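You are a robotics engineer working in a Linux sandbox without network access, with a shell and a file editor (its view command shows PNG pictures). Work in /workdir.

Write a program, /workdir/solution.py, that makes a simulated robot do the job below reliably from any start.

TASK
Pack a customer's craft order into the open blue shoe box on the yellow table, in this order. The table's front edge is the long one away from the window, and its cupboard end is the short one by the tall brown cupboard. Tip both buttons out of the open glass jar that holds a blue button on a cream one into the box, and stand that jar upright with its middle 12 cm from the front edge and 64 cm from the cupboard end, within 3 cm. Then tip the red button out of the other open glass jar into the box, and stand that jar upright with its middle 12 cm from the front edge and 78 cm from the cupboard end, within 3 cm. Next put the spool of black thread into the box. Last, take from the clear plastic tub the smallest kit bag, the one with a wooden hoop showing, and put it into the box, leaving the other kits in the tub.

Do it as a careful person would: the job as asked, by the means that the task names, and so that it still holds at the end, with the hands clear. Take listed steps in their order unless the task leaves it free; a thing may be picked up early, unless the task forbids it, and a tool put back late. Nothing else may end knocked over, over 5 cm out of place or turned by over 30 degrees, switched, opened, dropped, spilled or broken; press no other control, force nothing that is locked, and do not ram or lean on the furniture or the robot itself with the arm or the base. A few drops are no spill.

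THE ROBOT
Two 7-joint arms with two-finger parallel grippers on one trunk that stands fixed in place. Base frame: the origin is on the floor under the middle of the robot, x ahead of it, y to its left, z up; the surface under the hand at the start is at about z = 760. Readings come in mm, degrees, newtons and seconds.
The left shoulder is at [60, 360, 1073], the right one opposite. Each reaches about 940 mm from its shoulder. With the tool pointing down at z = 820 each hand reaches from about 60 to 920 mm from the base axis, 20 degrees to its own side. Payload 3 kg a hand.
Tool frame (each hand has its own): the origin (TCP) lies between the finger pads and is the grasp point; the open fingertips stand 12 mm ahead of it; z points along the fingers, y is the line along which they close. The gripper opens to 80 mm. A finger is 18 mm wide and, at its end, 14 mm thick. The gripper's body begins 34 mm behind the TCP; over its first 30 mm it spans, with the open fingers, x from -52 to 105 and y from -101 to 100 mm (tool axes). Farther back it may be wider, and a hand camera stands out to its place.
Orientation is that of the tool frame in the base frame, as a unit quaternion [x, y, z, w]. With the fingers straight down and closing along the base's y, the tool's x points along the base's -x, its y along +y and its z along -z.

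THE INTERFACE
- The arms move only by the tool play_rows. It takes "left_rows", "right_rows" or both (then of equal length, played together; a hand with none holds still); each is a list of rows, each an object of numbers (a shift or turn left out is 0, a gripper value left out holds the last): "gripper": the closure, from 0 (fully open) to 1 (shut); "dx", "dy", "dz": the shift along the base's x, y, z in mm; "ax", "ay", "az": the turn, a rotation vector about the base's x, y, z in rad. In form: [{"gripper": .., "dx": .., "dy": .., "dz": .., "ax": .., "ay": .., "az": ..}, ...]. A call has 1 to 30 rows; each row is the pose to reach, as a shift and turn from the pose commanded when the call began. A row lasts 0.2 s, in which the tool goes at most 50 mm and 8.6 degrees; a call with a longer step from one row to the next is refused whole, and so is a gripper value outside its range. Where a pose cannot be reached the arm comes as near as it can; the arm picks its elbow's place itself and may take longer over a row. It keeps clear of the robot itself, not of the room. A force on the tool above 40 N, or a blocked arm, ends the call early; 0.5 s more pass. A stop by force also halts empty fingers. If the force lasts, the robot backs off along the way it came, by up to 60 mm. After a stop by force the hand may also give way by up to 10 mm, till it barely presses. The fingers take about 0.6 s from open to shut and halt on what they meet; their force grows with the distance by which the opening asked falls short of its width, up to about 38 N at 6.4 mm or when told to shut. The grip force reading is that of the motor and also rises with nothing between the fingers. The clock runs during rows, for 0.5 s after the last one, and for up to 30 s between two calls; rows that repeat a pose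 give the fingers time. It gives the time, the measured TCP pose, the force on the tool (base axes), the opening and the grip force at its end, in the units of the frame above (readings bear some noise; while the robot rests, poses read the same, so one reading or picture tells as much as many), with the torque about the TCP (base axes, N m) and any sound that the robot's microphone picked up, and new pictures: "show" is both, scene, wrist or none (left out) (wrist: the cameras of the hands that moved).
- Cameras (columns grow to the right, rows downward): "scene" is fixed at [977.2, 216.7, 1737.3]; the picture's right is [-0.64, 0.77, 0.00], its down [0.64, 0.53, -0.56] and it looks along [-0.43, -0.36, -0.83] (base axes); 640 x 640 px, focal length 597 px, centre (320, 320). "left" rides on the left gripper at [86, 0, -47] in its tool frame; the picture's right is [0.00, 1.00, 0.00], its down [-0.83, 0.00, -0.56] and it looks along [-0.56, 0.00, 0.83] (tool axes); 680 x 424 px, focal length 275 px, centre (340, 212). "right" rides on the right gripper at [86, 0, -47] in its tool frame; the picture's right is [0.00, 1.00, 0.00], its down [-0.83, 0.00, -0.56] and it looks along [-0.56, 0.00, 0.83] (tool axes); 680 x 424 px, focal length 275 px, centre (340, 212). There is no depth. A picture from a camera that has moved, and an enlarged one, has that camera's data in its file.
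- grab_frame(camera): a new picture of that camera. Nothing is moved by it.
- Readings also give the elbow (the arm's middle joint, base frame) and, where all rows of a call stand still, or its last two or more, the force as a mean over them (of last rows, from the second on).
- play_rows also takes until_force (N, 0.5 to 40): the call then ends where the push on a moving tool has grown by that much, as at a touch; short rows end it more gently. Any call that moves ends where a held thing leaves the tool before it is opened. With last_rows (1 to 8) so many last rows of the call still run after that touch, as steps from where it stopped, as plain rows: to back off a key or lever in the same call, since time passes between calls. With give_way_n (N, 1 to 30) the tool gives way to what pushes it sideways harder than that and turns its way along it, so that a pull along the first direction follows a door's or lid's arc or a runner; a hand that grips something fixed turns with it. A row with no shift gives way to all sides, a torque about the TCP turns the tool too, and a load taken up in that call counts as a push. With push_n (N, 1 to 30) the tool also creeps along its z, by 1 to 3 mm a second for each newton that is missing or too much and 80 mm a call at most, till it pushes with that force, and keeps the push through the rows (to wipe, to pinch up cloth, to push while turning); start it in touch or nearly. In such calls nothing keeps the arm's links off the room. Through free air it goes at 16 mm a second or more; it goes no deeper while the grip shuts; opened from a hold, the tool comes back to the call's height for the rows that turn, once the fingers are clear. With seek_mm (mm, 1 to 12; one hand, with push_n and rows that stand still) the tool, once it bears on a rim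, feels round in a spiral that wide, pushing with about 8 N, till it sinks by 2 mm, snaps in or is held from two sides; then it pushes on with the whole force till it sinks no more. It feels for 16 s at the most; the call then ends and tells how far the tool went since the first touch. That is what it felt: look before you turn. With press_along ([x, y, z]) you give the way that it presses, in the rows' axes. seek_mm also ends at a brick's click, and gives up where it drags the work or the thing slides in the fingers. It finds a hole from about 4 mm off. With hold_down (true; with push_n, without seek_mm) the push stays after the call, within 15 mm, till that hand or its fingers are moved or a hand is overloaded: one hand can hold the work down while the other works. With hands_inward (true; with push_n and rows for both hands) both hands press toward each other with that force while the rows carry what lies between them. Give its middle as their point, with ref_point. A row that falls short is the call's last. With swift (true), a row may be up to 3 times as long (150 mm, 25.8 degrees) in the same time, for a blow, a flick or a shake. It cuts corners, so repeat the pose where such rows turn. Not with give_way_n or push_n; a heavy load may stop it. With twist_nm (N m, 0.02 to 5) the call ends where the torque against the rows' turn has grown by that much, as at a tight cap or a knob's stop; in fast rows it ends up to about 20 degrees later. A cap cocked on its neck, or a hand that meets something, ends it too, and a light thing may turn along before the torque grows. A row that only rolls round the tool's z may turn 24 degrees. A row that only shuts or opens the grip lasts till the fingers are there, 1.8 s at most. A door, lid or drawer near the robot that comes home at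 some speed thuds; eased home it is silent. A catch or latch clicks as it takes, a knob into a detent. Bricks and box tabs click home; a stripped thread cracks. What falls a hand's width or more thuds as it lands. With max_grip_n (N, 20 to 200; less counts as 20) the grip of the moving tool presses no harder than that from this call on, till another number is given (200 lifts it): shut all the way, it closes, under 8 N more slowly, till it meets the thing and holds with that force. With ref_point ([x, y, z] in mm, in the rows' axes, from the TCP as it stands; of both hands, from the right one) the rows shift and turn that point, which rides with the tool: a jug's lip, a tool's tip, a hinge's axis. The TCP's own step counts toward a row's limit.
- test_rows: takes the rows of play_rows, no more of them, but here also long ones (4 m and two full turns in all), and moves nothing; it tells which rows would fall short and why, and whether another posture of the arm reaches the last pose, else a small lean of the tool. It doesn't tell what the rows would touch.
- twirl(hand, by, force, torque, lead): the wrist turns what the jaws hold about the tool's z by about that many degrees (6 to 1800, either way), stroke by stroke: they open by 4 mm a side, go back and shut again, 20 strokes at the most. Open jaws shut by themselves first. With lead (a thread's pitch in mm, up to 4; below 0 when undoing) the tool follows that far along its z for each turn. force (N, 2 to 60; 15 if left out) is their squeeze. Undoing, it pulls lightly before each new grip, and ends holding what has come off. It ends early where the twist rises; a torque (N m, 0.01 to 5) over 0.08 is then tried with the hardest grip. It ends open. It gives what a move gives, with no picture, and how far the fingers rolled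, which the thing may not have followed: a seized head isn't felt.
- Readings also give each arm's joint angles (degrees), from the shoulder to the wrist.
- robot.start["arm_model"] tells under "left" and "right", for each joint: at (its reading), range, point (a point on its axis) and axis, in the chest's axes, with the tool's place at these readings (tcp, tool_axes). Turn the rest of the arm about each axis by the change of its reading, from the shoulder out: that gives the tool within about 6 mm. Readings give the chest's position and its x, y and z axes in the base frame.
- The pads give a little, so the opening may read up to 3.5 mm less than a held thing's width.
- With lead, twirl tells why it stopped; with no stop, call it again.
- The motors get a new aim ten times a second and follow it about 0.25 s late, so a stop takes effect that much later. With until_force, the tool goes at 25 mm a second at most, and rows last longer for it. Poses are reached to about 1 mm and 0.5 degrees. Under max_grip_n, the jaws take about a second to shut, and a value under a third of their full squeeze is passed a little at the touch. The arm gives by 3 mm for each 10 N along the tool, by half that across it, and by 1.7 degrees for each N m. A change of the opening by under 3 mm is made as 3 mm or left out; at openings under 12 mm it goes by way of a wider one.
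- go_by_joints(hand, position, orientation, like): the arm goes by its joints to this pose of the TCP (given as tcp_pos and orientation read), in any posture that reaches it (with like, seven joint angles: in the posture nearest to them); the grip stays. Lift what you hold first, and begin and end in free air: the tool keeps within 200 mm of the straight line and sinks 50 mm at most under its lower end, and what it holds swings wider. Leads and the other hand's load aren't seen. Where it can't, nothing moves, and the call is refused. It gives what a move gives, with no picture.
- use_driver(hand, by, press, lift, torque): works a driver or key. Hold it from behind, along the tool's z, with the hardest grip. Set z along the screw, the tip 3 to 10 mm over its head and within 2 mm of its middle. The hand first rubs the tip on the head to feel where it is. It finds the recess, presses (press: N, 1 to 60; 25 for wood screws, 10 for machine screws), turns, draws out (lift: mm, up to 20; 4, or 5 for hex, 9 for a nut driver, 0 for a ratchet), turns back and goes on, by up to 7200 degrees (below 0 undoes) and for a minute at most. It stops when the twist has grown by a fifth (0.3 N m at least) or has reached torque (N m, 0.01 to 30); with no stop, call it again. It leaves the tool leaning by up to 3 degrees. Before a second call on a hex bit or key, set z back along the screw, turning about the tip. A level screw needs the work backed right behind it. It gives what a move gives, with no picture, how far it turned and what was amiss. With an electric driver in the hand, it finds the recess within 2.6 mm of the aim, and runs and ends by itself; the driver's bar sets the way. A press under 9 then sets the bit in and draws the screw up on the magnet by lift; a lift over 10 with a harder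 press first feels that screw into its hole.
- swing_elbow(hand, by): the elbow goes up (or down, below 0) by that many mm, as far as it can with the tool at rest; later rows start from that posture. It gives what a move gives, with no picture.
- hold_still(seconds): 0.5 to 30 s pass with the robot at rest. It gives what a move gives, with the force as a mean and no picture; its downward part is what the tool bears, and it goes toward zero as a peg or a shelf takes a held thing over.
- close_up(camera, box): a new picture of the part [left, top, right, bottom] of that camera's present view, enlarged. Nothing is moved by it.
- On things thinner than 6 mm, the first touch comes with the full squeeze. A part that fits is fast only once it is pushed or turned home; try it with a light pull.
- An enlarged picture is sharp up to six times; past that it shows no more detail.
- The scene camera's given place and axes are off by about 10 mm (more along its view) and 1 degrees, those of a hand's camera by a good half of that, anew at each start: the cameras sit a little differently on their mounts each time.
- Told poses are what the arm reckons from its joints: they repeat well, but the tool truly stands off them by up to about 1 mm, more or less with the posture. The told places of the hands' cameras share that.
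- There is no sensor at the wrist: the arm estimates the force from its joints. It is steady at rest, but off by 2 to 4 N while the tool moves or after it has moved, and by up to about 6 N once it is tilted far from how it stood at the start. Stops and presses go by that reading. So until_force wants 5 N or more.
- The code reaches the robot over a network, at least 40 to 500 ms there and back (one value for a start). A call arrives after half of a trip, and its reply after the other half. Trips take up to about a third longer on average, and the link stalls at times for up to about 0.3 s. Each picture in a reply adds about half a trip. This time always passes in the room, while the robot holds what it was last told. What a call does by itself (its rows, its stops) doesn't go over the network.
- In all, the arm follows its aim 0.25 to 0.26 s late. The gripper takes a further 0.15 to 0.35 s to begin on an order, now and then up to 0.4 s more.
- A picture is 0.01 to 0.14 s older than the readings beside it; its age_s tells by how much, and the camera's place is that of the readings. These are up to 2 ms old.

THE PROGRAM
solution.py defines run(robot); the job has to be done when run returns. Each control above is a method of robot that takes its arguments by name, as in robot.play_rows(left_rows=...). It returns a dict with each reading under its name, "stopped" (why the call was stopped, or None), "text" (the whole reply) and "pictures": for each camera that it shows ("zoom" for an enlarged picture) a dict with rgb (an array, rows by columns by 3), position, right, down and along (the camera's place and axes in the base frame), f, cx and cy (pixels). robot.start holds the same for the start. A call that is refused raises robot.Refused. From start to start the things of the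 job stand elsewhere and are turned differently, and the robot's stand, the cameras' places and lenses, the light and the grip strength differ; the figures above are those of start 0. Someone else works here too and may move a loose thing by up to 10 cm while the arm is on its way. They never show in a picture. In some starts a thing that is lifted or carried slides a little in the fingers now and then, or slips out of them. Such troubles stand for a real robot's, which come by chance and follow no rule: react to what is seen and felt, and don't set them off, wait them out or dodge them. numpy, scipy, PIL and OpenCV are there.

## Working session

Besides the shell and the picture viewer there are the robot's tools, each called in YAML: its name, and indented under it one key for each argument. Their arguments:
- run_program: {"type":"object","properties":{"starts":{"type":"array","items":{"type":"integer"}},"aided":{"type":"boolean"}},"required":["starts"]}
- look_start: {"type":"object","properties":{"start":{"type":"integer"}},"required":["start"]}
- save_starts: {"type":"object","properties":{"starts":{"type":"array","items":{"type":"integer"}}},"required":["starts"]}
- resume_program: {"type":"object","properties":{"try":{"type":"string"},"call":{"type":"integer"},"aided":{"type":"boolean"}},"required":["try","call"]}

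Start 0 reads:
time_s: 0.0
left_tcp_pos: [504.7, 267.9, 1171.2]
left_orientation: [0.0, 1.0, 0.0, 0.0]
left_contact_force: [0.0, 0.0, 0.0]
left_torque: [0.0, 0.0, 0.0]
left_finger_gap: 80.0
left_grip_force: 0.0
left_joint angles: [4.7, -19.3, 6.0, 124.3, 2.1, 74.9, 9.9]
left_elbow: [31.9, 354.1, 1398.1]
right_tcp_pos: [576.7, -170.8, 1255.1]
right_orientation: [0.0, 1.0, 0.0, -0.001]
right_contact_force: [0.0, 0.0, 0.0]
right_torque: [0.0, 0.0, 0.0]
right_finger_gap: 80.0
right_grip_force: 0.1
right_joint angles: [15.0, -1.1, 5.0, 92.7, 0.1, 88.4, 20.0]
right_elbow: [132.1, -333.0, 1391.0]
chest position: [-0.1, 0.1, 1073.1]
chest axes: [[1.0, -0.0002, 0.0], [0.0002, 1.0, 0.0], [0.0, 0.0, 1.0]]
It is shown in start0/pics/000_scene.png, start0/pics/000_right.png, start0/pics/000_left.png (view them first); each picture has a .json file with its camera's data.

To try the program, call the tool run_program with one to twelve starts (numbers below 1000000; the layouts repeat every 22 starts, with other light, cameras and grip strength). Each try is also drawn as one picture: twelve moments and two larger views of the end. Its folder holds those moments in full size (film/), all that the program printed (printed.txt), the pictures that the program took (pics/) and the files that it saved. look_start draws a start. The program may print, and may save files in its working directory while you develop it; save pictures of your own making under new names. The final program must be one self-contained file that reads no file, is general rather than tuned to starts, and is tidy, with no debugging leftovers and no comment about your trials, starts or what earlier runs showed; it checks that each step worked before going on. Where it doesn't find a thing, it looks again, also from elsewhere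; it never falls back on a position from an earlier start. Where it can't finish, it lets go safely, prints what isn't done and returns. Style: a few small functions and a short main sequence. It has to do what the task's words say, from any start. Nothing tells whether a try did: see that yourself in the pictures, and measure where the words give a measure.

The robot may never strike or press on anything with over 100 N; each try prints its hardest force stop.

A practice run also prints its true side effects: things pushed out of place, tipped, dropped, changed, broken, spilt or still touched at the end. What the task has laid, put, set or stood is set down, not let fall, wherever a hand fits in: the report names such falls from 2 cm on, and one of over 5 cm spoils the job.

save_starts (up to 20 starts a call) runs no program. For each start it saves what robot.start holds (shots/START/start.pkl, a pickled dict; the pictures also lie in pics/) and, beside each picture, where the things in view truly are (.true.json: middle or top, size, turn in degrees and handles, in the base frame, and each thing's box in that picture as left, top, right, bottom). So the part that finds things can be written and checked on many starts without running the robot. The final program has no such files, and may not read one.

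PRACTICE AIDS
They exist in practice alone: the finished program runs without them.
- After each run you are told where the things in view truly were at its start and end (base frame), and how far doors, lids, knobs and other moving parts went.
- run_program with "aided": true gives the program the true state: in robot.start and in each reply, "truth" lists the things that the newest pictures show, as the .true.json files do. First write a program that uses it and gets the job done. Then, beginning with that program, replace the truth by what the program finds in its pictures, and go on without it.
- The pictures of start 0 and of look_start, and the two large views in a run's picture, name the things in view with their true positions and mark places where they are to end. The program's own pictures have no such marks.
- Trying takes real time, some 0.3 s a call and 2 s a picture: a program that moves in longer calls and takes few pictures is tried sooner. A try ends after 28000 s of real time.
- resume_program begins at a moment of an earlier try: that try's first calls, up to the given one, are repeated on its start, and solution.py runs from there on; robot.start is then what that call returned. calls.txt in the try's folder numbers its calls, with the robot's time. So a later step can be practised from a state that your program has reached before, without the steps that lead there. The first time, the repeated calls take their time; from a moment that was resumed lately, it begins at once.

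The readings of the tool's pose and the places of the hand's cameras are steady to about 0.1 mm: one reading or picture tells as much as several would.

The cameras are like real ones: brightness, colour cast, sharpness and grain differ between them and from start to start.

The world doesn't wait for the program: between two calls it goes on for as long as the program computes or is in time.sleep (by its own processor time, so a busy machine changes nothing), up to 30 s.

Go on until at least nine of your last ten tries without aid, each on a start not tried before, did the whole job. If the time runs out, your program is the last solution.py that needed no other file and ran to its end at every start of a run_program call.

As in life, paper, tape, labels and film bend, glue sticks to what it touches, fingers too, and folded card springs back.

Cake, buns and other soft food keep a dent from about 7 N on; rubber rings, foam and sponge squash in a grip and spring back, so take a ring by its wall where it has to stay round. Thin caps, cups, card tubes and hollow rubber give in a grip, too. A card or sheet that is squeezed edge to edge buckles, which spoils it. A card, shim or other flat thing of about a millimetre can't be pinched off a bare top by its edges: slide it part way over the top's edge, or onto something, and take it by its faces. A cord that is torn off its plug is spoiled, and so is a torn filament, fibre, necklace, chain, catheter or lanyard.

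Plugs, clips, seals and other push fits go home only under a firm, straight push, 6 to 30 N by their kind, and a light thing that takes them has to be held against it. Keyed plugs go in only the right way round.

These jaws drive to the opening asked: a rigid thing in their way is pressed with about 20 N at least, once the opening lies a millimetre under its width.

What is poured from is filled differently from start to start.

```bash
cd /workdir; ls -laR . | head -50; for f in start0/pics/*.json; do echo $f; cat $f; echo; done; nproc; free -g; python3 -V; pip list 2>/dev/null
```

```text
.:
total 16
drwxr-xr-x  4 agent agent 4096 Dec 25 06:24 .
drwxr-xr-x 22 root  root  4096 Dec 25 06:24 ..
drwxr-xr-x  2 agent agent 4096 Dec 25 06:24 pics
drwxr-xr-x  3 agent agent 4096 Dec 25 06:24 start0

./pics:
total 8
drwxr-xr-x 2 agent agent 4096 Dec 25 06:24 .
drwxr-xr-x 4 agent agent 4096 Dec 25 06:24 ..

./start0:
total 12
drwxr-xr-x 3 agent agent 4096 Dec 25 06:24 .
drwxr-xr-x 4 agent agent 4096 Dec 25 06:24 ..
drwxr-xr-x 2 agent agent 4096 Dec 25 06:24 pics

./start0/pics:
total 1684
drwxr-xr-x 2 agent agent   4096 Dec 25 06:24 .
drwxr-xr-x 3 agent agent   4096 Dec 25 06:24 ..
-rw-r--r-- 1 agent agent    195 Jan  1  1970 000_left.json
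-rw-r--r-- 1 agent agent 555780 Jan  1  1970 000_left.png
-rw-r--r-- 1 agent agent    195 Jan  1  1970 000_right.json
-rw-r--r-- 1 agent agent 463384 Jan  1  1970 000_right.png
-rw-r--r-- 1 agent agent    195 Jan  1  1970 000_scene.json
-rw-r--r-- 1 agent agent 675906 Jan  1  1970 000_scene.png
start0/pics/000_left.json
{"position": [418.7, 268.1, 1217.5], "right": [-0.0001, 1.0, -0.0011], "down": [0.8275, 0.0007, 0.5614], "along": [0.5614, -0.0009, -0.8275], "f": 274.8, "cx": 340.0, "cy": 212.0, "age_s": 0.034}
start0/pics/000_right.json
{"position": [491.4, -171.4, 1302.3], "right": [-0.0001, 1.0, -0.001], "down": [0.8279, 0.0007, 0.5609], "along": [0.5609, -0.0008, -0.8279], "f": 274.8, "cx": 340.0, "cy": 212.0, "age_s": 0.018}
start0/pics/000_scene.json
{"position": [977.2, 216.7, 1737.3], "right": [-0.635, 0.7725, 0.0], "down": [0.6402, 0.5263, -0.5597], "along": [-0.4323, -0.3554, -0.8287], "f": 596.7, "cx": 320.0, "cy": 320.0, "age_s": 0.019}
2
               total        used        free      shared  buff/cache   available
Mem:               3           0           3           0           0           3
Swap:              0           0           0
Python 3.13.15
```

View /workdir/start0/pics/000_scene.png

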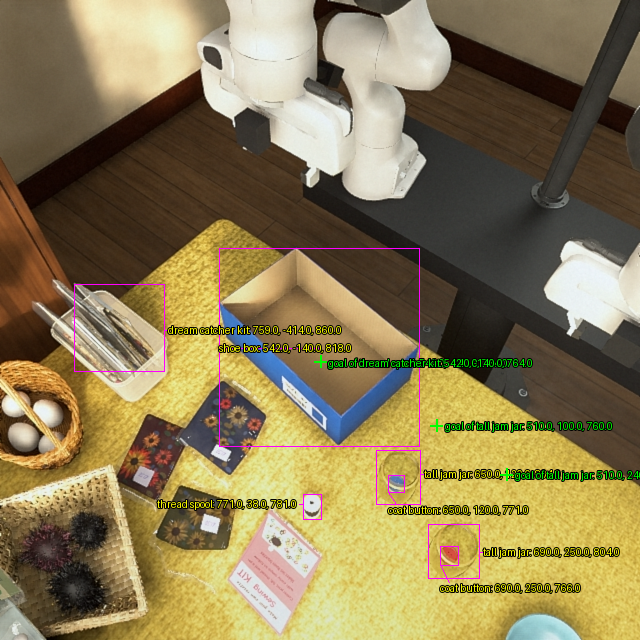

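View /workdir/start0/pics/000_right.png

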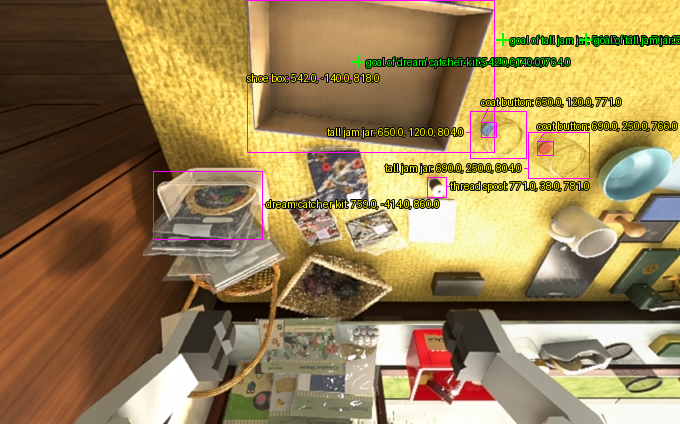

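View /workdir/start0/pics/000_left.png

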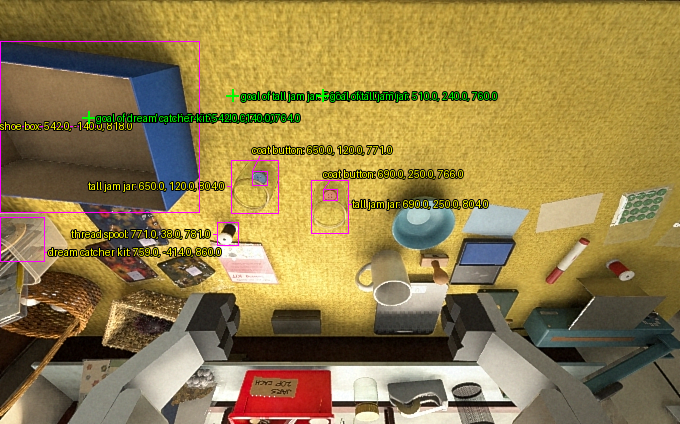

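save_starts:
  starts: [0,1,2,3,4,5,6,7,8,9,10,11,12,13,14,15,16,17,18,19]

```text
shots/0: start.pkl, pics/000_scene.true.json, pics/000_right.true.json, pics/000_left.true.json
shots/1: start.pkl, pics/000_scene.true.json, pics/000_right.true.json, pics/000_left.true.json
shots/2: start.pkl, pics/000_scene.true.json, pics/000_right.true.json, pics/000_left.true.json
shots/3: start.pkl, pics/000_scene.true.json, pics/000_right.true.json, pics/000_left.true.json
shots/4: start.pkl, pics/000_scene.true.json, pics/000_right.true.json, pics/000_left.true.json
shots/5: start.pkl, pics/000_scene.true.json, pics/000_right.true.json, pics/000_left.true.json
shots/6: start.pkl, pics/000_scene.true.json, pics/000_right.true.json, pics/000_left.true.json
shots/7: start.pkl, pics/000_scene.true.json, pics/000_right.true.json, pics/000_left.true.json
shots/8: start.pkl, pics/000_scene.true.json, pics/000_right.true.json, pics/000_left.true.json
shots/9: start.pkl, pics/000_scene.true.json, pics/000_right.true.json, pics/000_left.true.json
shots/10: start.pkl, pics/000_scene.true.json, pics/000_right.true.json, pics/000_left.true.json
shots/11: start.pkl, pics/000_scene.true.json, pics/000_right.true.json, pics/000_left.true.json
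shots/12: start.pkl, pics/000_scene.true.json, pics/000_right.true.json, pics/000_left.true.json
shots/13: start.pkl, pics/000_scene.true.json, pics/000_right.true.json, pics/000_left.true.json
shots/14: start.pkl, pics/000_scene.true.json, pics/000_right.true.json, pics/000_left.true.json
shots/15: start.pkl, pics/000_scene.true.json, pics/000_right.true.json, pics/000_left.true.json
shots/16: start.pkl, pics/000_scene.true.json, pics/000_right.true.json, pics/000_left.true.json
shots/17: start.pkl, pics/000_scene.true.json, pics/000_right.true.json, pics/000_left.true.json
shots/18: start.pkl, pics/000_scene.true.json, pics/000_right.true.json, pics/000_left.true.json
shots/19: start.pkl, pics/000_scene.true.json, pics/000_right.true.json, pics/000_left.true.json
```

```bash
cd /workdir; ls; ls -R shots | head -30; python3 -c "
import numpy, scipy, PIL, cv2
print(numpy.__version__, scipy.__version__, PIL.__version__, cv2.__version__)"; python3 -c "import matplotlib"; python3 -c "import sklearn"; python3 -c "import torch"; which gcc g++ cc
```

```text
pics
shots
start0
shots:
0
1
10
11
12
13
14
15
16
17
18
19
2
3
4
5
6
7
8
9

shots/0:
pics
start.pkl

shots/0/pics:
000_left.json
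000_left.png
000_left.true.json
2.3.5 1.16.1 12.3.0 4.12.0Traceback (most recent call last):
  File "<string>", line 1, in <module>
    import matplotlib
ModuleNotFoundError: No module named 'matplotlib'
Traceback (most recent call last):
  File "<string>", line 1, in <module>
    import sklearn
ModuleNotFoundError: No module named 'sklearn'
Traceback (most recent call last):
  File "<string>", line 1, in <module>
    import torch
ModuleNotFoundError: No module named 'torch'
which: no gcc in (/usr/local/sbin:/usr/local/bin:/usr/sbin:/usr/bin:/sbin:/bin)
which: no g++ in (/usr/local/sbin:/usr/local/bin:/usr/sbin:/usr/bin:/sbin:/bin)
which: no cc in (/usr/local/sbin:/usr/local/bin:/usr/sbin:/usr/bin:/sbin:/bin)
```

```bash
cd /workdir; cat shots/0/pics/*.true.json; echo; python3 -c "
import pickle
s=pickle.load(open('shots/0/start.pkl','rb'))
for k,v in s.items():
    if k!='pictures': print(k, repr(v))
for k,v in s['pictures'].items(): print(k, {a:(b if a!='rgb' else b.shape) for a,b in v.items()})
"
```

```text
{"time_s": 0.0, "things": [{"name": "tall jam jar", "centre": [650.0, 120.0, 804.0], "size": [66.0, 66.0, 88.0], "yaw": -90.0, "tilt": 0, "foot_top_z": [760.0, 848.0], "box": [231, 160, 278, 213]}, {"name": "shoe box", "centre": [542.0, -140.0, 818.0], "size": [311.0, 191.0, 116.0], "yaw": 83.0, "tilt": 0, "foot_top_z": [760.0, 876.0], "box": [0, 41, 199, 212]}, {"name": "coat button", "centre": [650.0, 120.0, 771.0], "size": [28.0, 28.0, 5.0], "yaw": -90.0, "tilt": 0, "foot_top_z": [769.0, 774.0], "box": [252, 171, 267, 185]}, {"name": "yellow table", "top": [550.0, 320.0, 760.0], "size": [1560.0, 280.0], "yaw": -90.0}, {"name": "tall jam jar", "centre": [690.0, 250.0, 804.0], "size": [66.0, 66.0, 88.0], "yaw": -90.0, "tilt": 0, "foot_top_z": [760.0, 848.0], "box":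 [311, 180, 348, 233]}, {"name": "coat button", "centre": [690.0, 250.0, 766.0], "size": [28.0, 28.0, 5.0], "yaw": -90.0, "tilt": 0, "foot_top_z": [764.0, 769.0], "box": [323, 189, 337, 200]}, {"name": "thread spool", "centre": [771.0, 38.0, 781.0], "size": [28.0, 28.0, 43.0], "yaw": -11.0, "tilt": 0, "foot_top_z": [760.0, 803.0], "box": [217, 222, 238, 245]}, {"name": "stock shoe box", "top": [542.0, -140.0, 764.0], "size": [304.0, 184.0], "yaw": 83.0}, {"name": "dream catcher kit", "centre": [759.0, -414.0, 860.0], "size": [162.0, 24.0, 193.0], "yaw": -90.0, "tilt": 8, "foot_top_z": [763.0, 957.0], "box": [0, 217, 44, 261]}]}{"time_s": 0.0, "things": [{"name": "tall jam jar", "centre": [650.0, 120.0, 804.0], "size": [66.0, 66.0, 88.0], "yaw": -90.0, "tilt": 0, "foot_top_z": [760.0, 848.0], "box": [470, 111, 526, 158]}, {"name": "shoe box", "centre": [542.0, -140.0, 818.0], "size": [311.0, 191.0, 116.0], "yaw": 83.0, "tilt": 0, "foot_top_z": [760.0, 876.0], "box": [247, 0, 494, 152]}, {"name": "coat button", "centre": [650.0, 120.0, 771.0], "size": [28.0, 28.0, 5.0], "yaw": -90.0, "tilt": 0, "foot_top_z": [769.0, 774.0], "box": [481, 122, 496, 137]}, {"name": "yellow table", "top": [550.0, 320.0, 760.0], "size": [1560.0, 280.0], "yaw": -90.0}, {"name": "tall jam jar", "centre": [690.0, 250.0, 804.0], "size": [66.0, 66.0, 88.0], "yaw": -90.0, "tilt": 0, "foot_top_z": [760.0, 848.0], "box": [528, 132, 589, 178]}, {"name": "coat button", "centre": [690.0, 250.0, 766.0], "size": [28.0, 28.0, 5.0], "yaw": -90.0, "tilt": 0, "foot_top_z": [764.0, 769.0], "box": [537, 141, 553, 155]}, {"name": "thread spool", "centre": [771.0, 38.0, 781.0], "size": [28.0, 28.0, 43.0], "yaw": -11.0, "tilt": 0, "foot_top_z": [760.0, 803.0], "box": [427, 177, 446, 197]}, {"name": "stock shoe box",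 "top": [542.0, -140.0, 764.0], "size": [304.0, 184.0], "yaw": 83.0}, {"name": "dream catcher kit", "centre": [759.0, -414.0, 860.0], "size": [162.0, 24.0, 193.0], "yaw": -90.0, "tilt": 8, "foot_top_z": [763.0, 957.0], "box": [153, 171, 262, 239]}]}{"time_s": 0.0, "things": [{"name": "tall jam jar", "centre": [650.0, 120.0, 804.0], "size": [66.0, 66.0, 88.0], "yaw": -90.0, "tilt": 0, "foot_top_z": [760.0, 848.0], "box": [376, 450, 420, 504]}, {"name": "shoe box", "centre": [542.0, -140.0, 818.0], "size": [311.0, 191.0, 116.0], "yaw": 83.0, "tilt": 0, "foot_top_z": [760.0, 876.0], "box": [219, 248, 419, 446]}, {"name": "coat button", "centre": [650.0, 120.0, 771.0], "size": [28.0, 28.0, 5.0], "yaw": -90.0, "tilt": 0, "foot_top_z": [769.0, 774.0], "box": [388, 475, 404, 492]}, {"name": "yellow table", "top": [550.0, 320.0, 760.0], "size": [1560.0, 280.0], "yaw": -90.0}, {"name": "tall jam jar", "centre": [690.0, 250.0, 804.0], "size": [66.0, 66.0, 88.0], "yaw": -90.0, "tilt": 0, "foot_top_z": [760.0, 848.0], "box": [428, 524, 479, 578]}, {"name": "coat button", "centre": [690.0, 250.0, 766.0], "size": [28.0, 28.0, 5.0], "yaw": -90.0, "tilt": 0, "foot_top_z": [764.0, 769.0], "box": [440, 546, 458, 565]}, {"name": "thread spool", "centre": [771.0, 38.0, 781.0], "size": [28.0, 28.0, 43.0], "yaw": -11.0, "tilt": 0, "foot_top_z": [760.0, 803.0], "box": [303, 494, 321, 519]}, {"name": "stock shoe box", "top": [542.0, -140.0, 764.0], "size": [304.0, 184.0], "yaw": 83.0}, {"name": "dream catcher kit", "centre": [759.0, -414.0, 860.0], "size": [162.0, 24.0, 193.0], "yaw": -90.0, "tilt": 8, "foot_top_z": [763.0, 957.0], "box": [74, 284, 164, 371]}]}
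stopped None
text 'time_s: 0.0\nleft_tcp_pos: [504.7, 267.9, 1171.2]\nleft_orientation: [0.0, 1.0, 0.0, 0.0]\nleft_contact_force: [0.0, 0.0, 0.0]\nleft_torque: [0.0, 0.0, 0.0]\nleft_finger_gap: 80.0\nleft_grip_force: 0.0\nleft_joint angles: [4.7, -19.3, 6.0, 124.3, 2.1, 74.9, 9.9]\nleft_elbow: [31.9, 354.1, 1398.1]\nright_tcp_pos: [576.7, -170.8, 1255.1]\nright_orientation: [0.0, 1.0, 0.0, -0.001]\nright_contact_force: [0.0, 0.0, 0.0]\nright_torque: [0.0, 0.0, 0.0]\nright_finger_gap: 80.0\nright_grip_force: 0.1\nright_joint angles: [15.0, -1.1, 5.0, 92.7, 0.1, 88.4, 20.0]\nright_elbow: [132.1, -333.0, 1391.0]\nchest position: [-0.1, 0.1, 1073.1]\nchest axes: [[1.0, -0.0002, 0.0], [0.0002, 1.0, 0.0], [0.0, 0.0, 1.0]]'
time_s 0.0
left_tcp_pos [504.7, 267.9, 1171.2]
left_orientation [0.0, 1.0, 0.0, 0.0]
left_contact_force [0.0, 0.0, 0.0]
left_torque [0.0, 0.0, 0.0]
left_finger_gap 80.0
left_grip_force 0.0
left_joint angles [4.7, -19.3, 6.0, 124.3, 2.1, 74.9, 9.9]
left_elbow [31.9, 354.1, 1398.1]
right_tcp_pos [576.7, -170.8, 1255.1]
right_orientation [0.0, 1.0, 0.0, -0.001]
right_contact_force [0.0, 0.0, 0.0]
right_torque [0.0, 0.0, 0.0]
right_finger_gap 80.0
right_grip_force 0.1
right_joint angles [15.0, -1.1, 5.0, 92.7, 0.1, 88.4, 20.0]
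right_elbow [132.1, -333.0, 1391.0]
chest position [-0.1, 0.1, 1073.1]
chest axes [[1.0, -0.0002, 0.0], [0.0002, 1.0, 0.0], [0.0, 0.0, 1.0]]
arm_model {'left': {'at': [4.75, -19.31, 6.03, 124.3, 2.06, 74.95, 9.9], 'range': [[-164.0, 164.0], [-99.0, 99.0], [-164.0, 164.0], [6.0, 174.0], [-164.0, 164.0], [-33.0, 179.0], [-209.0, 119.0]], 'point': [[60.0, 360.0, 0.0], [60.0, 360.0, 0.0], [-44.2, 368.7, 298.2], [32.3, 353.6, 325.4], [418.2, 283.2, 305.1], [418.2, 283.2, 305.1], [504.8, 268.1, 198.1]], 'axis': [[0.0, 0.0, -1.0], [0.0828, 0.9966, 0.0], [0.3296, -0.0274, -0.9437], [0.1811, 0.9829, 0.0347], [-0.9512, 0.1661, 0.26], [0.172, 0.9851, -0.0001], [0.0003, 0.0, 1.0]], 'slides': [False, False, False, False, False, False, False], 'tcp': [504.8, 268.1, 98.1], 'tool_axes': [[-1.0, 0.0, 0.0003], [0.0, 1.0, 0.0], [-0.0003, 0.0, -1.0]]}, 'right': {'at': [15.04, -1.11, 5.01, 92.74, 0.11, 88.42, 20.05], 'range': [[-164.0, 164.0], [-99.0, 99.0], [-164.0, 164.0], [6.0, 174.0], [-164.0, 164.0], [-33.0, 179.0], [-209.0, 119.0]], 'point': [[60.0, -360.0, 0.0], [60.0, -360.0, 0.0], [54.1, -361.6, 315.9], [131.6, -333.3, 317.5], [494.3, -200.8, 389.1], [494.3, -200.8, 389.1], [576.9, -170.7, 282.0]], 'axis': [[0.0, 0.0, 1.0], [-0.2595, 0.9658, 0.0], [-0.0187, -0.005, 0.9998], [-0.3427, 0.9394, -0.0017], [0.9391, 0.3425, -0.0285], [-0.3427, 0.9395, 0.0003], [-0.001, -0.0001, -1.0]], 'slides': [False, False, False, False, False, False, False], 'tcp': [576.8, -170.7, 182.0], 'tool_axes': [[-1.0, 0.0001, 0.001], [0.0001, 1.0, -0.0001], [-0.001, -0.0001, -1.0]]}}
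scene {'position': array([ 977.2,  216.7, 1737.3]), 'right': array([-0.635 ,  0.7725,  0.    ]), 'down': array([ 0.6402,  0.5263, -0.5597]), 'along': array([-0.4323, -0.3554, -0.8287]), 'f': 596.7, 'cx': 320.0, 'cy': 320.0, 'age_s': 0.019, 'rgb': (640, 640, 3)}
right {'position': array([ 491.4, -171.4, 1302.3]), 'right': array([-1.e-04,  1.e+00, -1.e-03]), 'down': array([8.279e-01, 7.000e-04, 5.609e-01]), 'along': array([ 5.609e-01, -8.000e-04, -8.279e-01]), 'f': 274.8, 'cx': 340.0, 'cy': 212.0, 'age_s': 0.018, 'rgb': (424, 680, 3)}
left {'position': array([ 418.7,  268.1, 1217.5]), 'right': array([-1.0e-04,  1.0e+00, -1.1e-03]), 'down': array([8.275e-01, 7.000e-04, 5.614e-01]), 'along': array([ 0.5614, -0.0009, -0.8275]), 'f': 274.8, 'cx': 340.0, 'cy': 212.0, 'age_s': 0.034, 'rgb': (424, 680, 3)}
```

```bash
cd /workdir; mkdir -p v; python3 -c "
from PIL import Image
for g in range(4):
    im=Image.new('RGB',(640*3,640*2))
    for i in range(6):
        s=g*6+i
        if s>19: break
        im.paste(Image.open(f'shots/{s}/pics/000_scene.png'),(640*(i%3),640*(i//3)))
    im.save(f'v/scenes{g}.png')
"
```

```text
(no output)
```

View /workdir/v/scenes0.png

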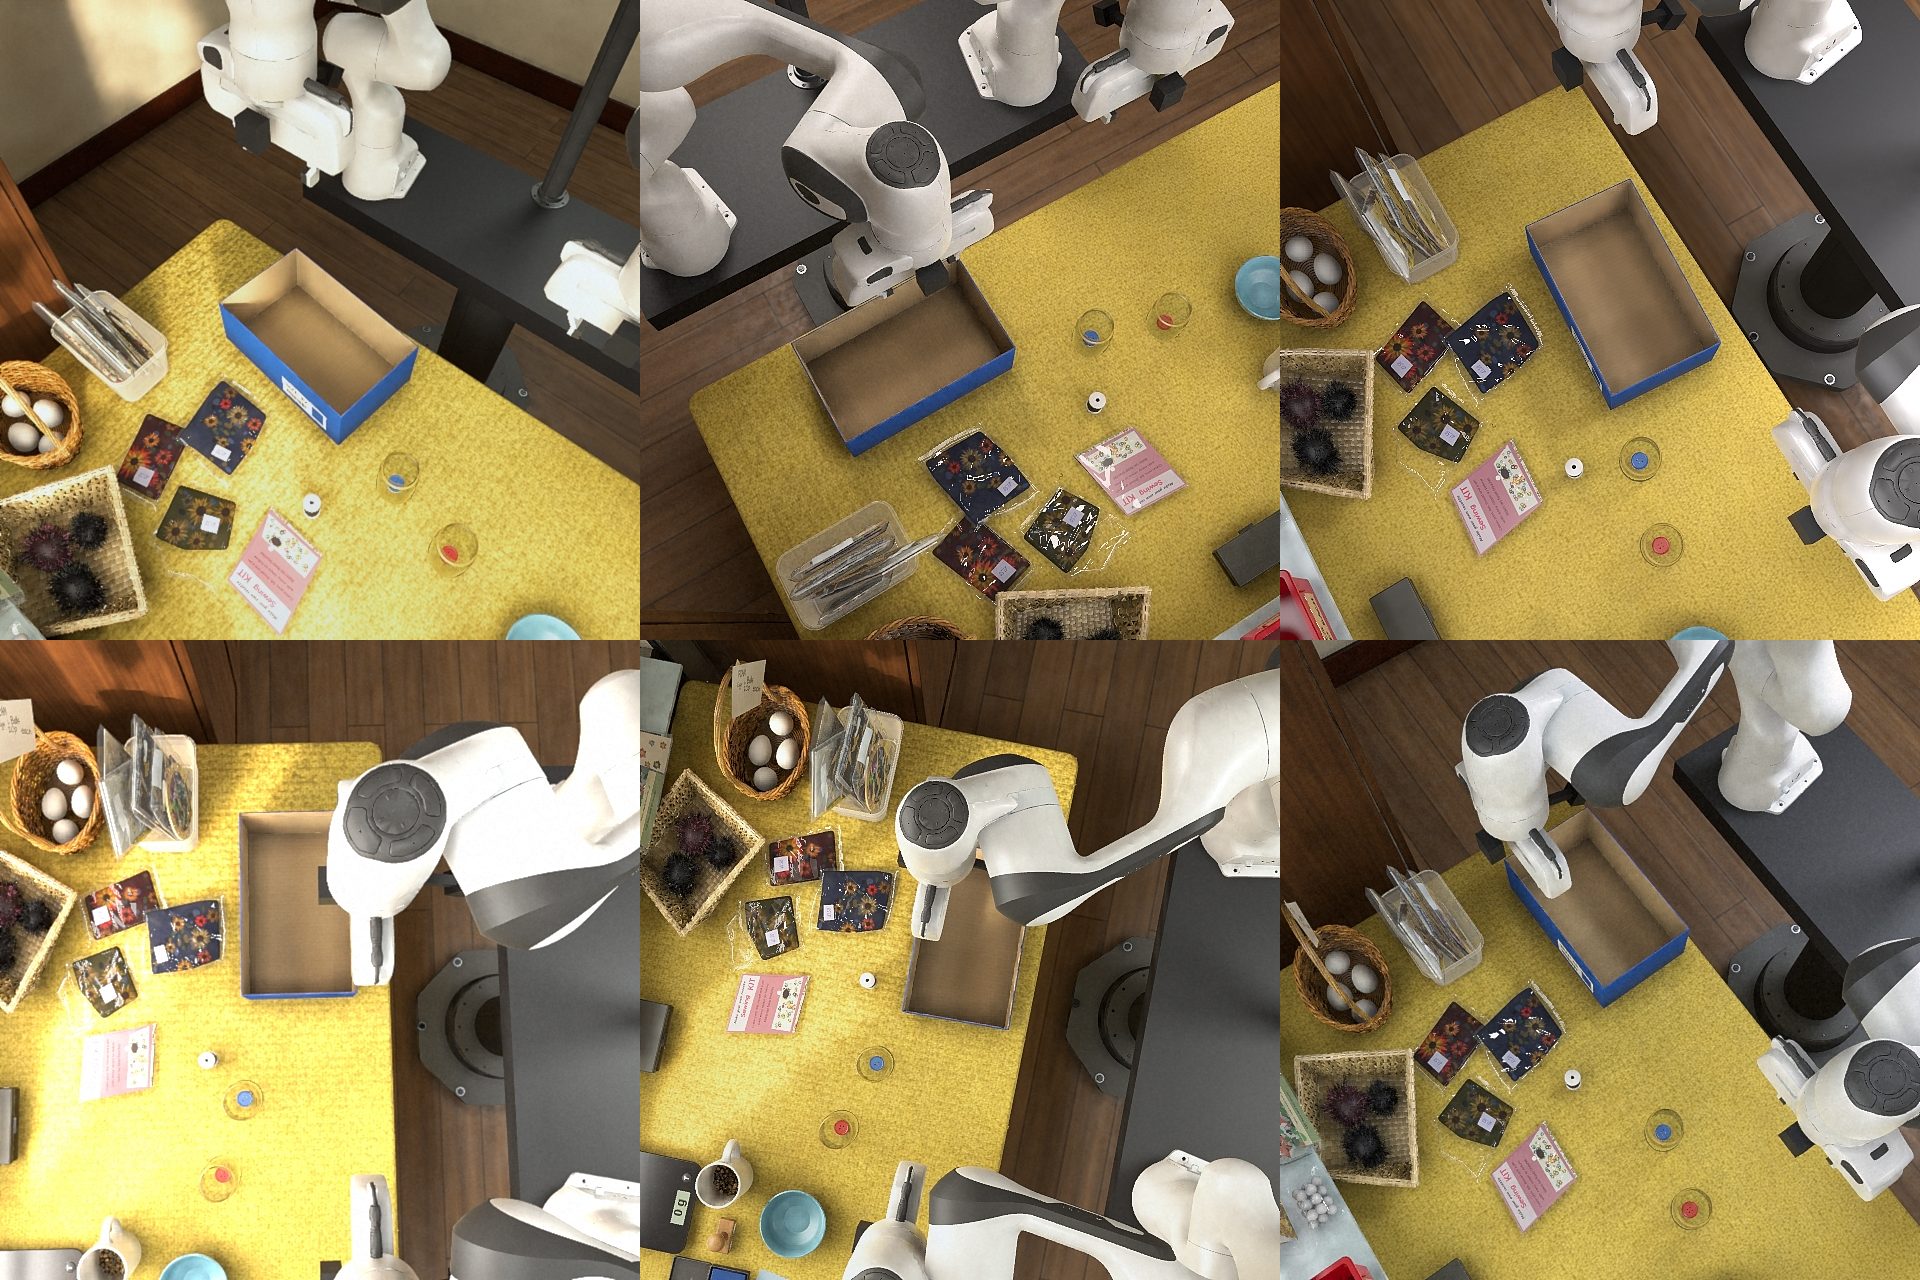

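```bash
cd /workdir; cat > lib_dev.py <<'E'
import pickle, json, glob, numpy as np
def start(s): return pickle.load(open(f'/workdir/shots/{s}/start.pkl','rb'))
def truth(s):
    out={}
    for c in ('scene','left','right'):
        for t in json.load(open(f'/workdir/shots/{s}/pics/000_{c}.true.json'))['things']:
            key=(t['name'],tuple(t.get('centre',t.get('top'))))
            out[key]=t
    return list(out.values())
E
python3 -c "
from lib_dev import *
for s in range(20):
    st=start(s); T=truth(s)
    print('---',s,'L',st['left_tcp_pos'],st['left_orientation'],'R',st['right_tcp_pos'],st['right_orientation'],'chest',st['chest position'],'f',[p['f'] for p in st['pictures'].values()], st['pictures']['scene']['position'])
    print('   ', ' | '.join(f\"{t['name'][-8:]} {[int(x) for x in t.get('centre',t.get('top'))]} {int(t['yaw'])}\" +(f\" t{t['tilt']}\" if t.get('tilt') else '') for t in sorted(T,key=lambda t:t['name']) if t['name']!='stock shoe box'))
"
python3 -c "
from lib_dev import *
import collections
d=collections.defaultdict(set)
for s in range(20):
    for t in truth(s): d[t['name']].add(tuple(t['size']))
print(d)"
```

```text
--- 0 L [504.7, 267.9, 1171.2] [0.0, 1.0, 0.0, 0.0] R [576.7, -170.8, 1255.1] [0.0, 1.0, 0.0, -0.001] chest [-0.1, 0.1, 1073.1] f [596.7, 274.8, 274.8] [ 977.2  216.7 1737.3]
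    t button [650, 120, 771] -90 | t button [690, 250, 766] -90 | cher kit [759, -414, 860] -90 t8 | shoe box [542, -140, 818] 83 |  jam jar [650, 120, 804] -90 |  jam jar [690, 250, 804] -90 | ad spool [771, 38, 781] -11 | ow table [550, 320, 760] -90
--- 1 L [451.2, 261.9, 1238.2] [0.0, 1.0, 0.0, 0.0] R [504.9, -97.6, 1199.3] [0.0, 1.0, 0.001, 0.001] chest [-0.0, -0.1, 1073.1] f [848.8, 274.8, 274.8] [ 898.9 -254.7 2187.2]
    t button [600, 170, 771] -90 | t button [640, 300, 766] -90 | cher kit [709, -364, 860] -90 t8 | shoe box [480, -130, 818] -90 |  jam jar [600, 170, 804] -90 |  jam jar [640, 300, 804] -90 | ad spool [703, 111, 781] 113 | ow table [500, 370, 760] -90
--- 2 L [599.5, 351.0, 1225.2] [0.0, 1.0, 0.0, 0.0] R [558.7, -201.3, 1262.1] [0.0, 1.0, 0.0, 0.001] chest [0.0, -0.0, 1072.9] f [879.2, 274.8, 274.8] [ 845.8  272.2 2213.9]
    t button [700, 170, 771] -90 | t button [740, 300, 766] -90 | cher kit [809, -364, 860] -90 t8 | shoe box [591, -74, 818] 86 |  jam jar [700, 170, 804] -90 |  jam jar [740, 300, 804] -90 | ad spool [797, 128, 781] -27 | ow table [600, 370, 760] -90
--- 3 L [470.4, 254.4, 1201.8] [0.0, 1.0, 0.0, 0.0] R [463.6, -140.9, 1232.2] [-0.001, 1.0, 0.0, 0.0] chest [0.1, 0.1, 1073.1] f [651.7, 274.8, 274.8] [5.1750e+02 4.0000e-01 1.9224e+03]
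    t button [650, 120, 771] -90 | t button [690, 250, 766] -90 | cher kit [759, -414, 860] -90 t8 | shoe box [548, -211, 818] 90 |  jam jar [650, 120, 804] -90 |  jam jar [690, 250, 804] -90 | ad spool [712, 50, 781] 129 | ow table [550, 320, 760] -90
--- 4 L [530.4, 403.5, 1195.8] [0.0, 1.0, 0.0, 0.0] R [572.2, -79.8, 1226.9] [0.0, 1.0, 0.0, 0.0] chest [0.2, -0.0, 1073.0] f [810.4, 274.8, 274.8] [ 497.2  117.3 2280.7]
    t button [650, 220, 771] -90 | t button [690, 350, 766] -90 | cher kit [759, -314, 860] -90 t8 | shoe box [525, -42, 818] 92 |  jam jar [650, 220, 804] -90 |  jam jar [690, 350, 804] -90 | ad spool [696, 72, 781] -128 | ow table [550, 420, 760] -90
--- 5 L [559.5, 252.8, 1199.0] [0.0, 1.0, 0.0, 0.0] R [648.4, -259.1, 1218.1] [-0.001, 1.0, 0.0, 0.001] chest [0.1, -0.0, 1073.0] f [811.2, 274.8, 274.8] [ 854.4  223.4 2188.6]
    t button [650, 120, 771] -90 | t button [650, 120, 766] -90 | t button [690, 250, 766] -90 | ring kit [813, -384, 891] -91 t15 | cher kit [759, -414, 860] -90 t8 | ice card [959, -453, 1021] -90 t90 | tick kit [829, -420, 871] -89 t8 |  art kit [783, -418, 867] -91 t8 | shoe box [512, -284, 818] 91 |  jam jar [650, 120, 804] -90 |  jam jar [690, 250, 804] -90 | ad spool [728, -45, 781] -46 | ow table [550, 320, 760] -90
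--- 6 L [572.3, 252.9, 1168.6] [0.0, 1.0, 0.0, 0.0] R [600.7, -239.6, 1255.6] [0.002, 1.0, 0.001, -0.001] chest [-0.2, 0.1, 1073.2] f [591.2, 274.8, 274.8] [ 579.1   76.2 1907. ]
    t button [650, 120, 771] -90 | t button [690, 250, 766] -90 | ring kit [813, -384, 891] -91 t15 | cher kit [759, -414, 860] -90 t8 | shoe box [513, -143, 818] 69 |  jam jar [650, 120, 804] -90 |  jam jar [690, 250, 804] -90 | ad spool [754, 86, 781] -135 | ow table [550, 320, 760] -90
--- 7 L [399.0, 344.2, 1256.9] [0.0, 1.0, 0.0, 0.0] R [334.3, -31.2, 1175.7] [0.0, 1.0, 0.0, 0.0] chest [0.2, -0.0, 1072.9] f [616.4, 274.8, 274.8] [ 454.5  264.6 1885.8]
    t button [600, 220, 771] -90 | t button [640, 350, 766] -90 | cher kit [709, -314, 860] -90 t8 | shoe box [490, -38, 818] 92 |  jam jar [600, 220, 804] -90 |  jam jar [640, 350, 804] -90 | ad spool [687, 171, 781] 102 | ow table [500, 420, 760] -90
--- 8 L [488.5, 297.9, 1259.8] [0.0, 1.0, 0.0, 0.0] R [505.1, -93.6, 1193.8] [0.0, 1.0, 0.0, 0.0] chest [0.1, -0.1, 1073.1] f [875.9, 274.8, 274.8] [ 883.6 -179.6 2219.2]
    t button [650, 170, 771] -90 | t button [690, 300, 766] -90 | cher kit [759, -364, 860] -90 t8 | shoe box [530, -130, 818] -90 |  jam jar [650, 170, 804] -90 |  jam jar [690, 300, 804] -90 | ad spool [730, 149, 781] -137 | ow table [550, 370, 760] -90
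--- 9 L [578.1, 356.5, 1224.2] [0.0, 1.0, 0.0, 0.0] R [557.9, -114.2, 1211.4] [0.0, 1.0, 0.0, 0.0] chest [0.2, -0.0, 1073.1] f [879.2, 274.8, 274.8] [ 864.5  365.4 2186.1]
    t button [700, 220, 771] -90 | t button [740, 350, 766] -90 | cher kit [809, -314, 860] -90 t8 | shoe box [581, -54, 818] 89 |  jam jar [700, 220, 804] -90 |  jam jar [740, 350, 804] -90 | ad spool [802, 193, 781] -12 | ow table [600, 420, 760] -90
--- 10 L [622.7, 231.4, 1198.5] [0.0, 1.0, 0.0, 0.001] R [523.3, -170.2, 1193.0] [0.0, 1.0, 0.0, 0.0] chest [-0.1, 0.3, 1073.1] f [819.0, 274.8, 274.8] [ 981.9  -43.3 2190.2]
    t button [650, 120, 771] -90 | t button [690, 250, 766] -90 | cher kit [759, -414, 860] -90 t8 | shoe box [535, -229, 818] -84 |  jam jar [650, 120, 804] -90 |  jam jar [690, 250, 804] -90 | ad spool [761, 43, 781] -96 | ow table [550, 320, 760] -90
--- 11 L [438.7, 287.7, 1256.7] [0.0, 1.0, 0.0, 0.0] R [477.7, -86.1, 1265.3] [0.0, 1.0, 0.0, 0.0] chest [0.1, 0.1, 1073.0] f [879.2, 274.8, 274.8] [ 560.2  210.8 2258.4]
    t button [650, 220, 771] -90 | t button [690, 350, 766] -90 | cher kit [759, -314, 860] -90 t8 | shoe box [510, -88, 818] -113 |  jam jar [650, 220, 804] -90 |  jam jar [690, 350, 804] -90 | ad spool [758, 154, 781] -95 | ow table [550, 420, 760] -90
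--- 12 L [560.9, 224.8, 1195.4] [0.0, 1.0, 0.0, 0.0] R [664.5, -167.8, 1178.2] [0.001, 1.0, 0.0, 0.001] chest [0.1, -0.2, 1073.0] f [816.0, 274.8, 274.8] [ 434.9 -138.5 2275.2]
    t button [650, 120, 771] -90 | t button [650, 120, 766] -90 | t button [690, 250, 766] -90 | ring kit [813, -384, 891] -91 t15 | cher kit [759, -414, 860] -90 t8 | ice card [959, -453, 1021] -90 t90 | tick kit [829, -420, 871] -89 t8 | ric pack [763, -168, 773] -85 t6 |  art kit [783, -418, 867] -91 t8 | shoe box [530, -158, 818] 92 |  jam jar [650, 120, 804] -90 |  jam jar [690, 250, 804] -90 | ad spool [717, 49, 781] 163 | ow table [550, 320, 760] -90
--- 13 L [537.4, 277.2, 1165.5] [0.001, 1.0, 0.0, 0.0] R [506.9, -149.2, 1162.0] [0.0, 1.0, 0.0, 0.0] chest [-0.1, 0.0, 1073.2] f [616.8, 274.8, 274.8] [ 789.1  -80.5 1888. ]
    t button [650, 170, 771] -90 | t button [690, 300, 766] -90 | ring kit [813, -334, 891] -91 t15 | cher kit [759, -364, 860] -90 t8 | shoe box [530, -130, 818] -90 |  jam jar [650, 170, 804] -90 |  jam jar [690, 300, 804] -90 | ad spool [773, 79, 781] -102 | ow table [550, 370, 760] -90
--- 14 L [472.4, 359.8, 1216.4] [0.0, 1.0, 0.0, 0.0] R [598.9, -164.6, 1159.1] [0.0, 1.0, 0.0, -0.001] chest [0.1, 0.2, 1072.9] f [589.9, 274.8, 274.8] [ 514.   285.6 1868.3]
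    stic tub [783, -317, 809] -90 | t button [650, 220, 771] -90 | t button [650, 220, 766] -90 | t button [690, 350, 766] -90 | ring kit [813, -284, 891] -91 t15 | cher kit [759, -314, 860] -90 t8 | ice card [959, -353, 1021] -90 t90 | tick kit [829, -320, 871] -89 t8 | ric pack [763, -68, 773] -85 t6 |  art kit [784, -318, 867] -91 t8 | shoe box [530, -80, 818] -90 |  jam jar [650, 220, 804] -90 |  jam jar [690, 350, 804] -90 | ad spool [711, 78, 781] -134 | ow table [550, 420, 760] -90
--- 15 L [511.2, 357.0, 1244.2] [0.0, 1.0, 0.0, 0.0] R [481.8, -59.5, 1156.5] [0.0, 1.0, 0.0, 0.0] chest [0.0, 0.2, 1073.1] f [794.9, 274.8, 274.8] [ 768.2   51.8 2252.5]
    t button [650, 220, 771] -90 | t button [690, 350, 766] -90 | cher kit [759, -314, 860] -90 t8 | shoe box [530, -80, 818] -90 |  jam jar [650, 220, 804] -90 |  jam jar [690, 350, 804] -90 | ad spool [766, 118, 781] -132 | ow table [550, 420, 760] -90
--- 16 L [562.5, 258.0, 1208.5] [0.0, 1.0, 0.0, 0.0] R [531.4, -167.8, 1218.9] [0.002, 1.0, 0.001, -0.001] chest [-0.0, 0.0, 1073.0] f [644.3, 274.8, 274.8] [ 451.2   -3.1 1924. ]
    t button [650, 170, 771] -90 | t button [690, 300, 766] -90 | cher kit [759, -364, 860] -90 t8 | shoe box [530, -130, 818] -90 |  jam jar [650, 170, 804] -90 |  jam jar [690, 300, 804] -90 | ad spool [703, 10, 781] 47 | ow table [550, 370, 760] -90
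--- 17 L [509.8, 388.8, 1179.5] [0.0, 1.0, 0.0, 0.0] R [578.7, -82.6, 1251.1] [0.0, 1.0, 0.0, 0.0] chest [0.0, -0.0, 1072.9] f [622.6, 274.8, 274.8] [ 606.2  194.1 1904.5]
    t button [650, 220, 771] -90 | t button [690, 350, 766] -90 | cher kit [759, -314, 860] -90 t8 | shoe box [530, -80, 818] -90 |  jam jar [650, 220, 804] -90 |  jam jar [690, 350, 804] -90 | ad spool [699, 51, 781] -148 | ow table [550, 420, 760] -90
--- 18 L [489.4, 350.2, 1191.2] [0.0, 1.0, 0.0, 0.0] R [659.3, -182.8, 1207.2] [0.0, 1.0, 0.0, 0.0] chest [-0.1, -0.0, 1073.0] f [652.4, 274.8, 274.8] [ 518.7  215.4 1898.8]
    t button [700, 220, 771] -90 | t button [700, 220, 766] -90 | t button [740, 350, 766] -90 | ring kit [863, -284, 891] -91 t15 | cher kit [809, -314, 860] -90 t8 | ice card [1009, -353, 1021] -90 t90 | tick kit [879, -320, 871] -89 t8 |  art kit [834, -318, 867] -91 t8 | shoe box [580, -80, 818] -90 |  jam jar [700, 220, 804] -90 |  jam jar [740, 350, 804] -90 | ad spool [741, 51, 781] -22 | ow table [600, 420, 760] -90
--- 19 L [590.4, 293.3, 1218.3] [0.0, 1.0, 0.0, 0.0] R [592.3, -136.2, 1198.0] [0.0, 1.0, -0.001, -0.001] chest [-0.0, -0.1, 1073.0] f [776.7, 274.8, 274.8] [ 614.2  156.1 2254.6]
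    t button [650, 170, 771] -90 | t button [690, 300, 766] -90 | ring kit [813, -334, 891] -91 t15 | cher kit [759, -364, 860] -90 t8 |  art kit [783, -368, 867] -91 t8 | shoe box [530, -130, 818] -90 |  jam jar [650, 170, 804] -90 |  jam jar [690, 300, 804] -90 | ad spool [787, -8, 781] -101 | ow table [550, 370, 760] -90
defaultdict(<class 'set'>, {'tall jam jar': {(66.0, 66.0, 88.0)}, 'shoe box': {(311.0, 191.0, 116.0)}, 'coat button': {(28.0, 28.0, 5.0)}, 'yellow table': {(1560.0, 280.0)}, 'thread spool': {(28.0, 28.0, 43.0)}, 'stock shoe box': {(304.0, 184.0)}, 'dream catcher kit': {(162.0, 24.0, 193.0)}, 'colouring kit': {(213.0, 24.0, 258.0)}, 'scratch art kit': {(166.0, 24.0, 208.0)}, 'handwritten price card': {(140.0, 161.0, 1.0)}, 'lolly stick kit': {(117.0, 24.0, 217.0)}, 'navy fabric pack': {(148.0, 163.0, 12.0)}, 'clear plastic tub': {(188.0, 118.0, 98.0)}})
```

View /workdir/v/scenes1.png

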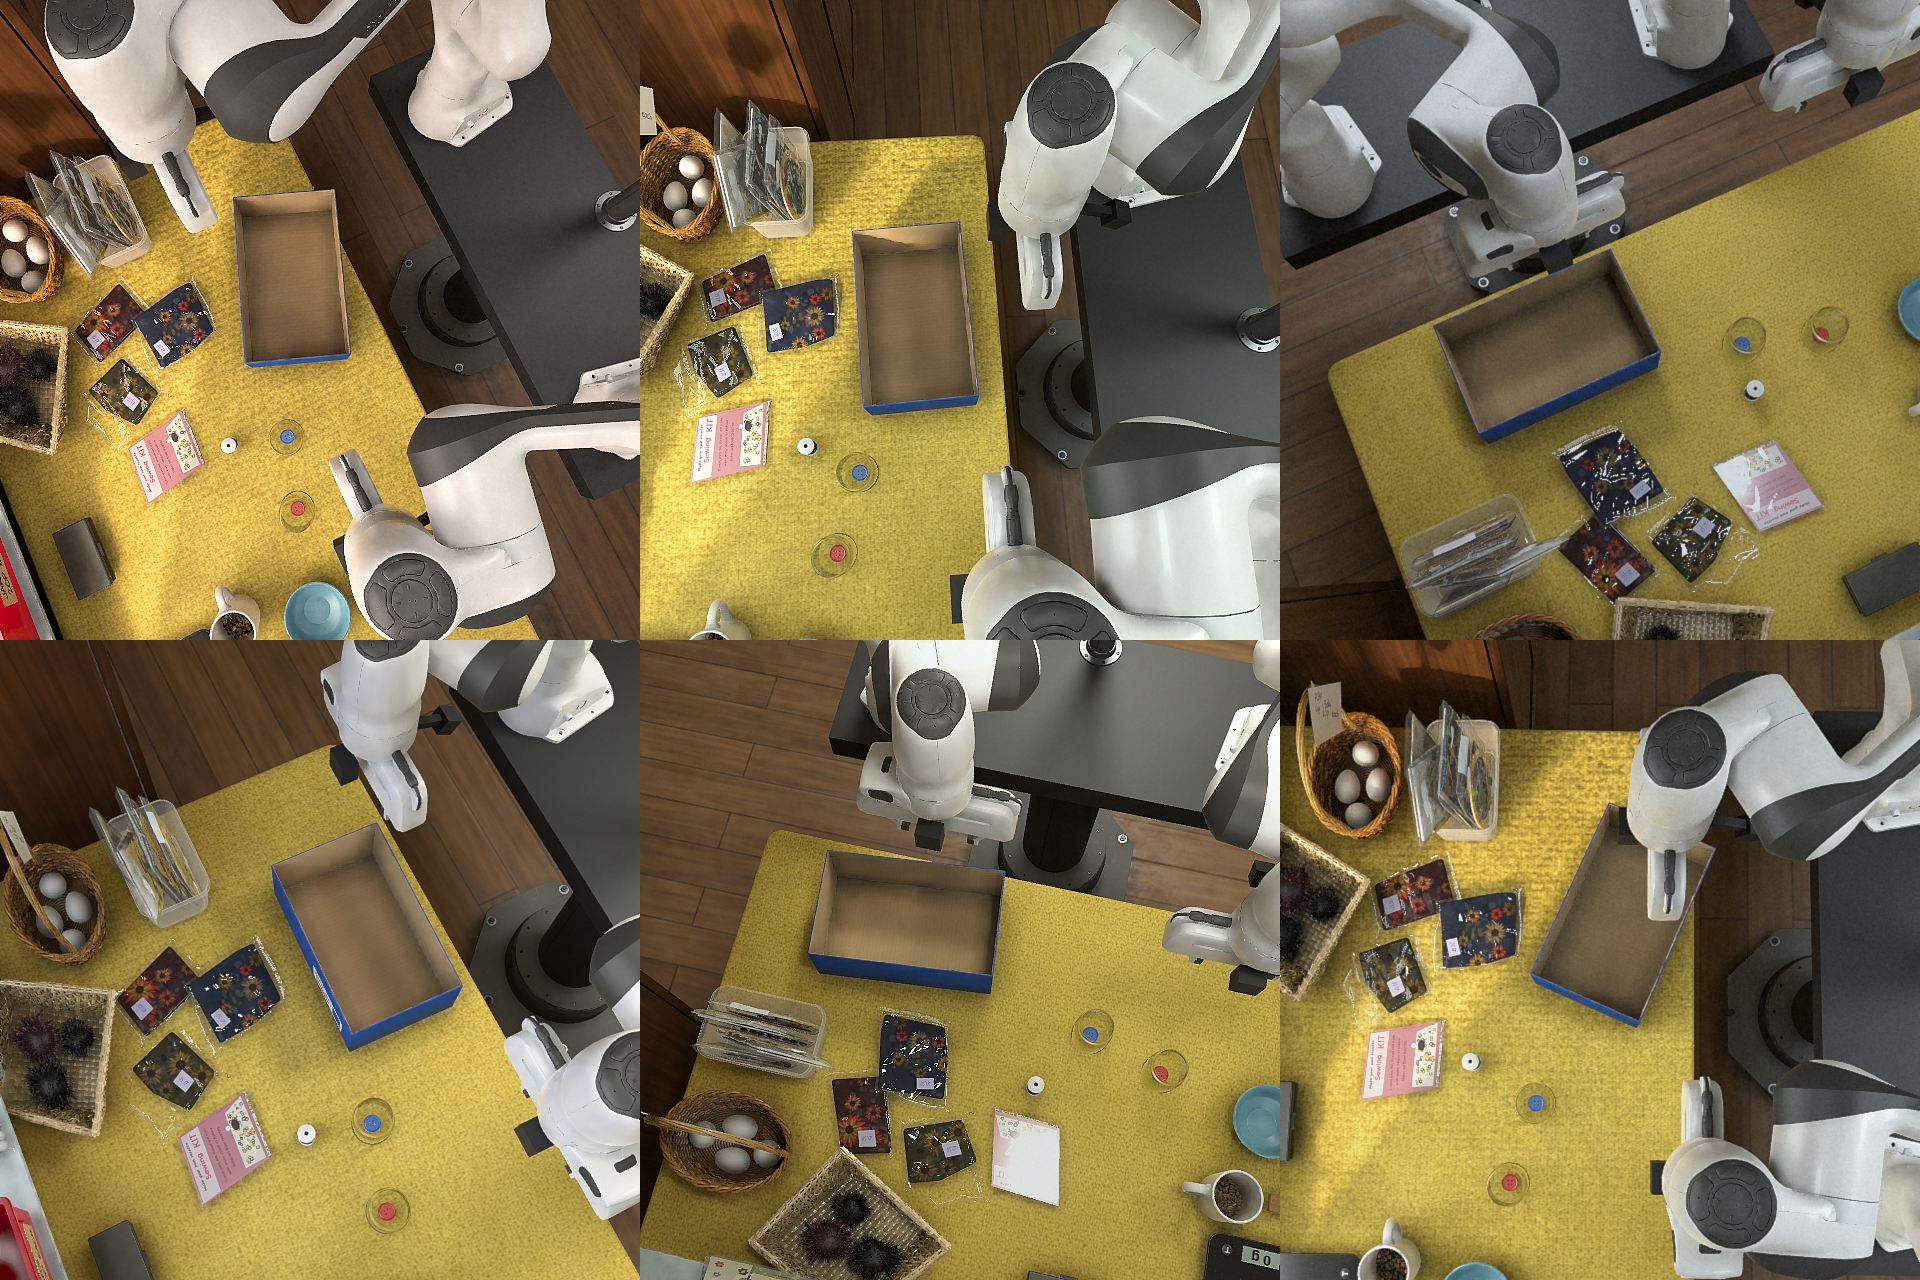

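```bash
cd /workdir; python3 -c "
from PIL import Image
im=Image.new('RGB',(680*3,424*4))
for i,s in enumerate([1,3,6,7,12,18]):
    im.paste(Image.open(f'shots/{s}/pics/000_right.png'),(680*(i%3),848*(i//3)))
    im.paste(Image.open(f'shots/{s}/pics/000_left.png'),(680*(i%3),848*(i//3)+424))
im.save('v/hands.png')
"
```

```text
(no output)
```

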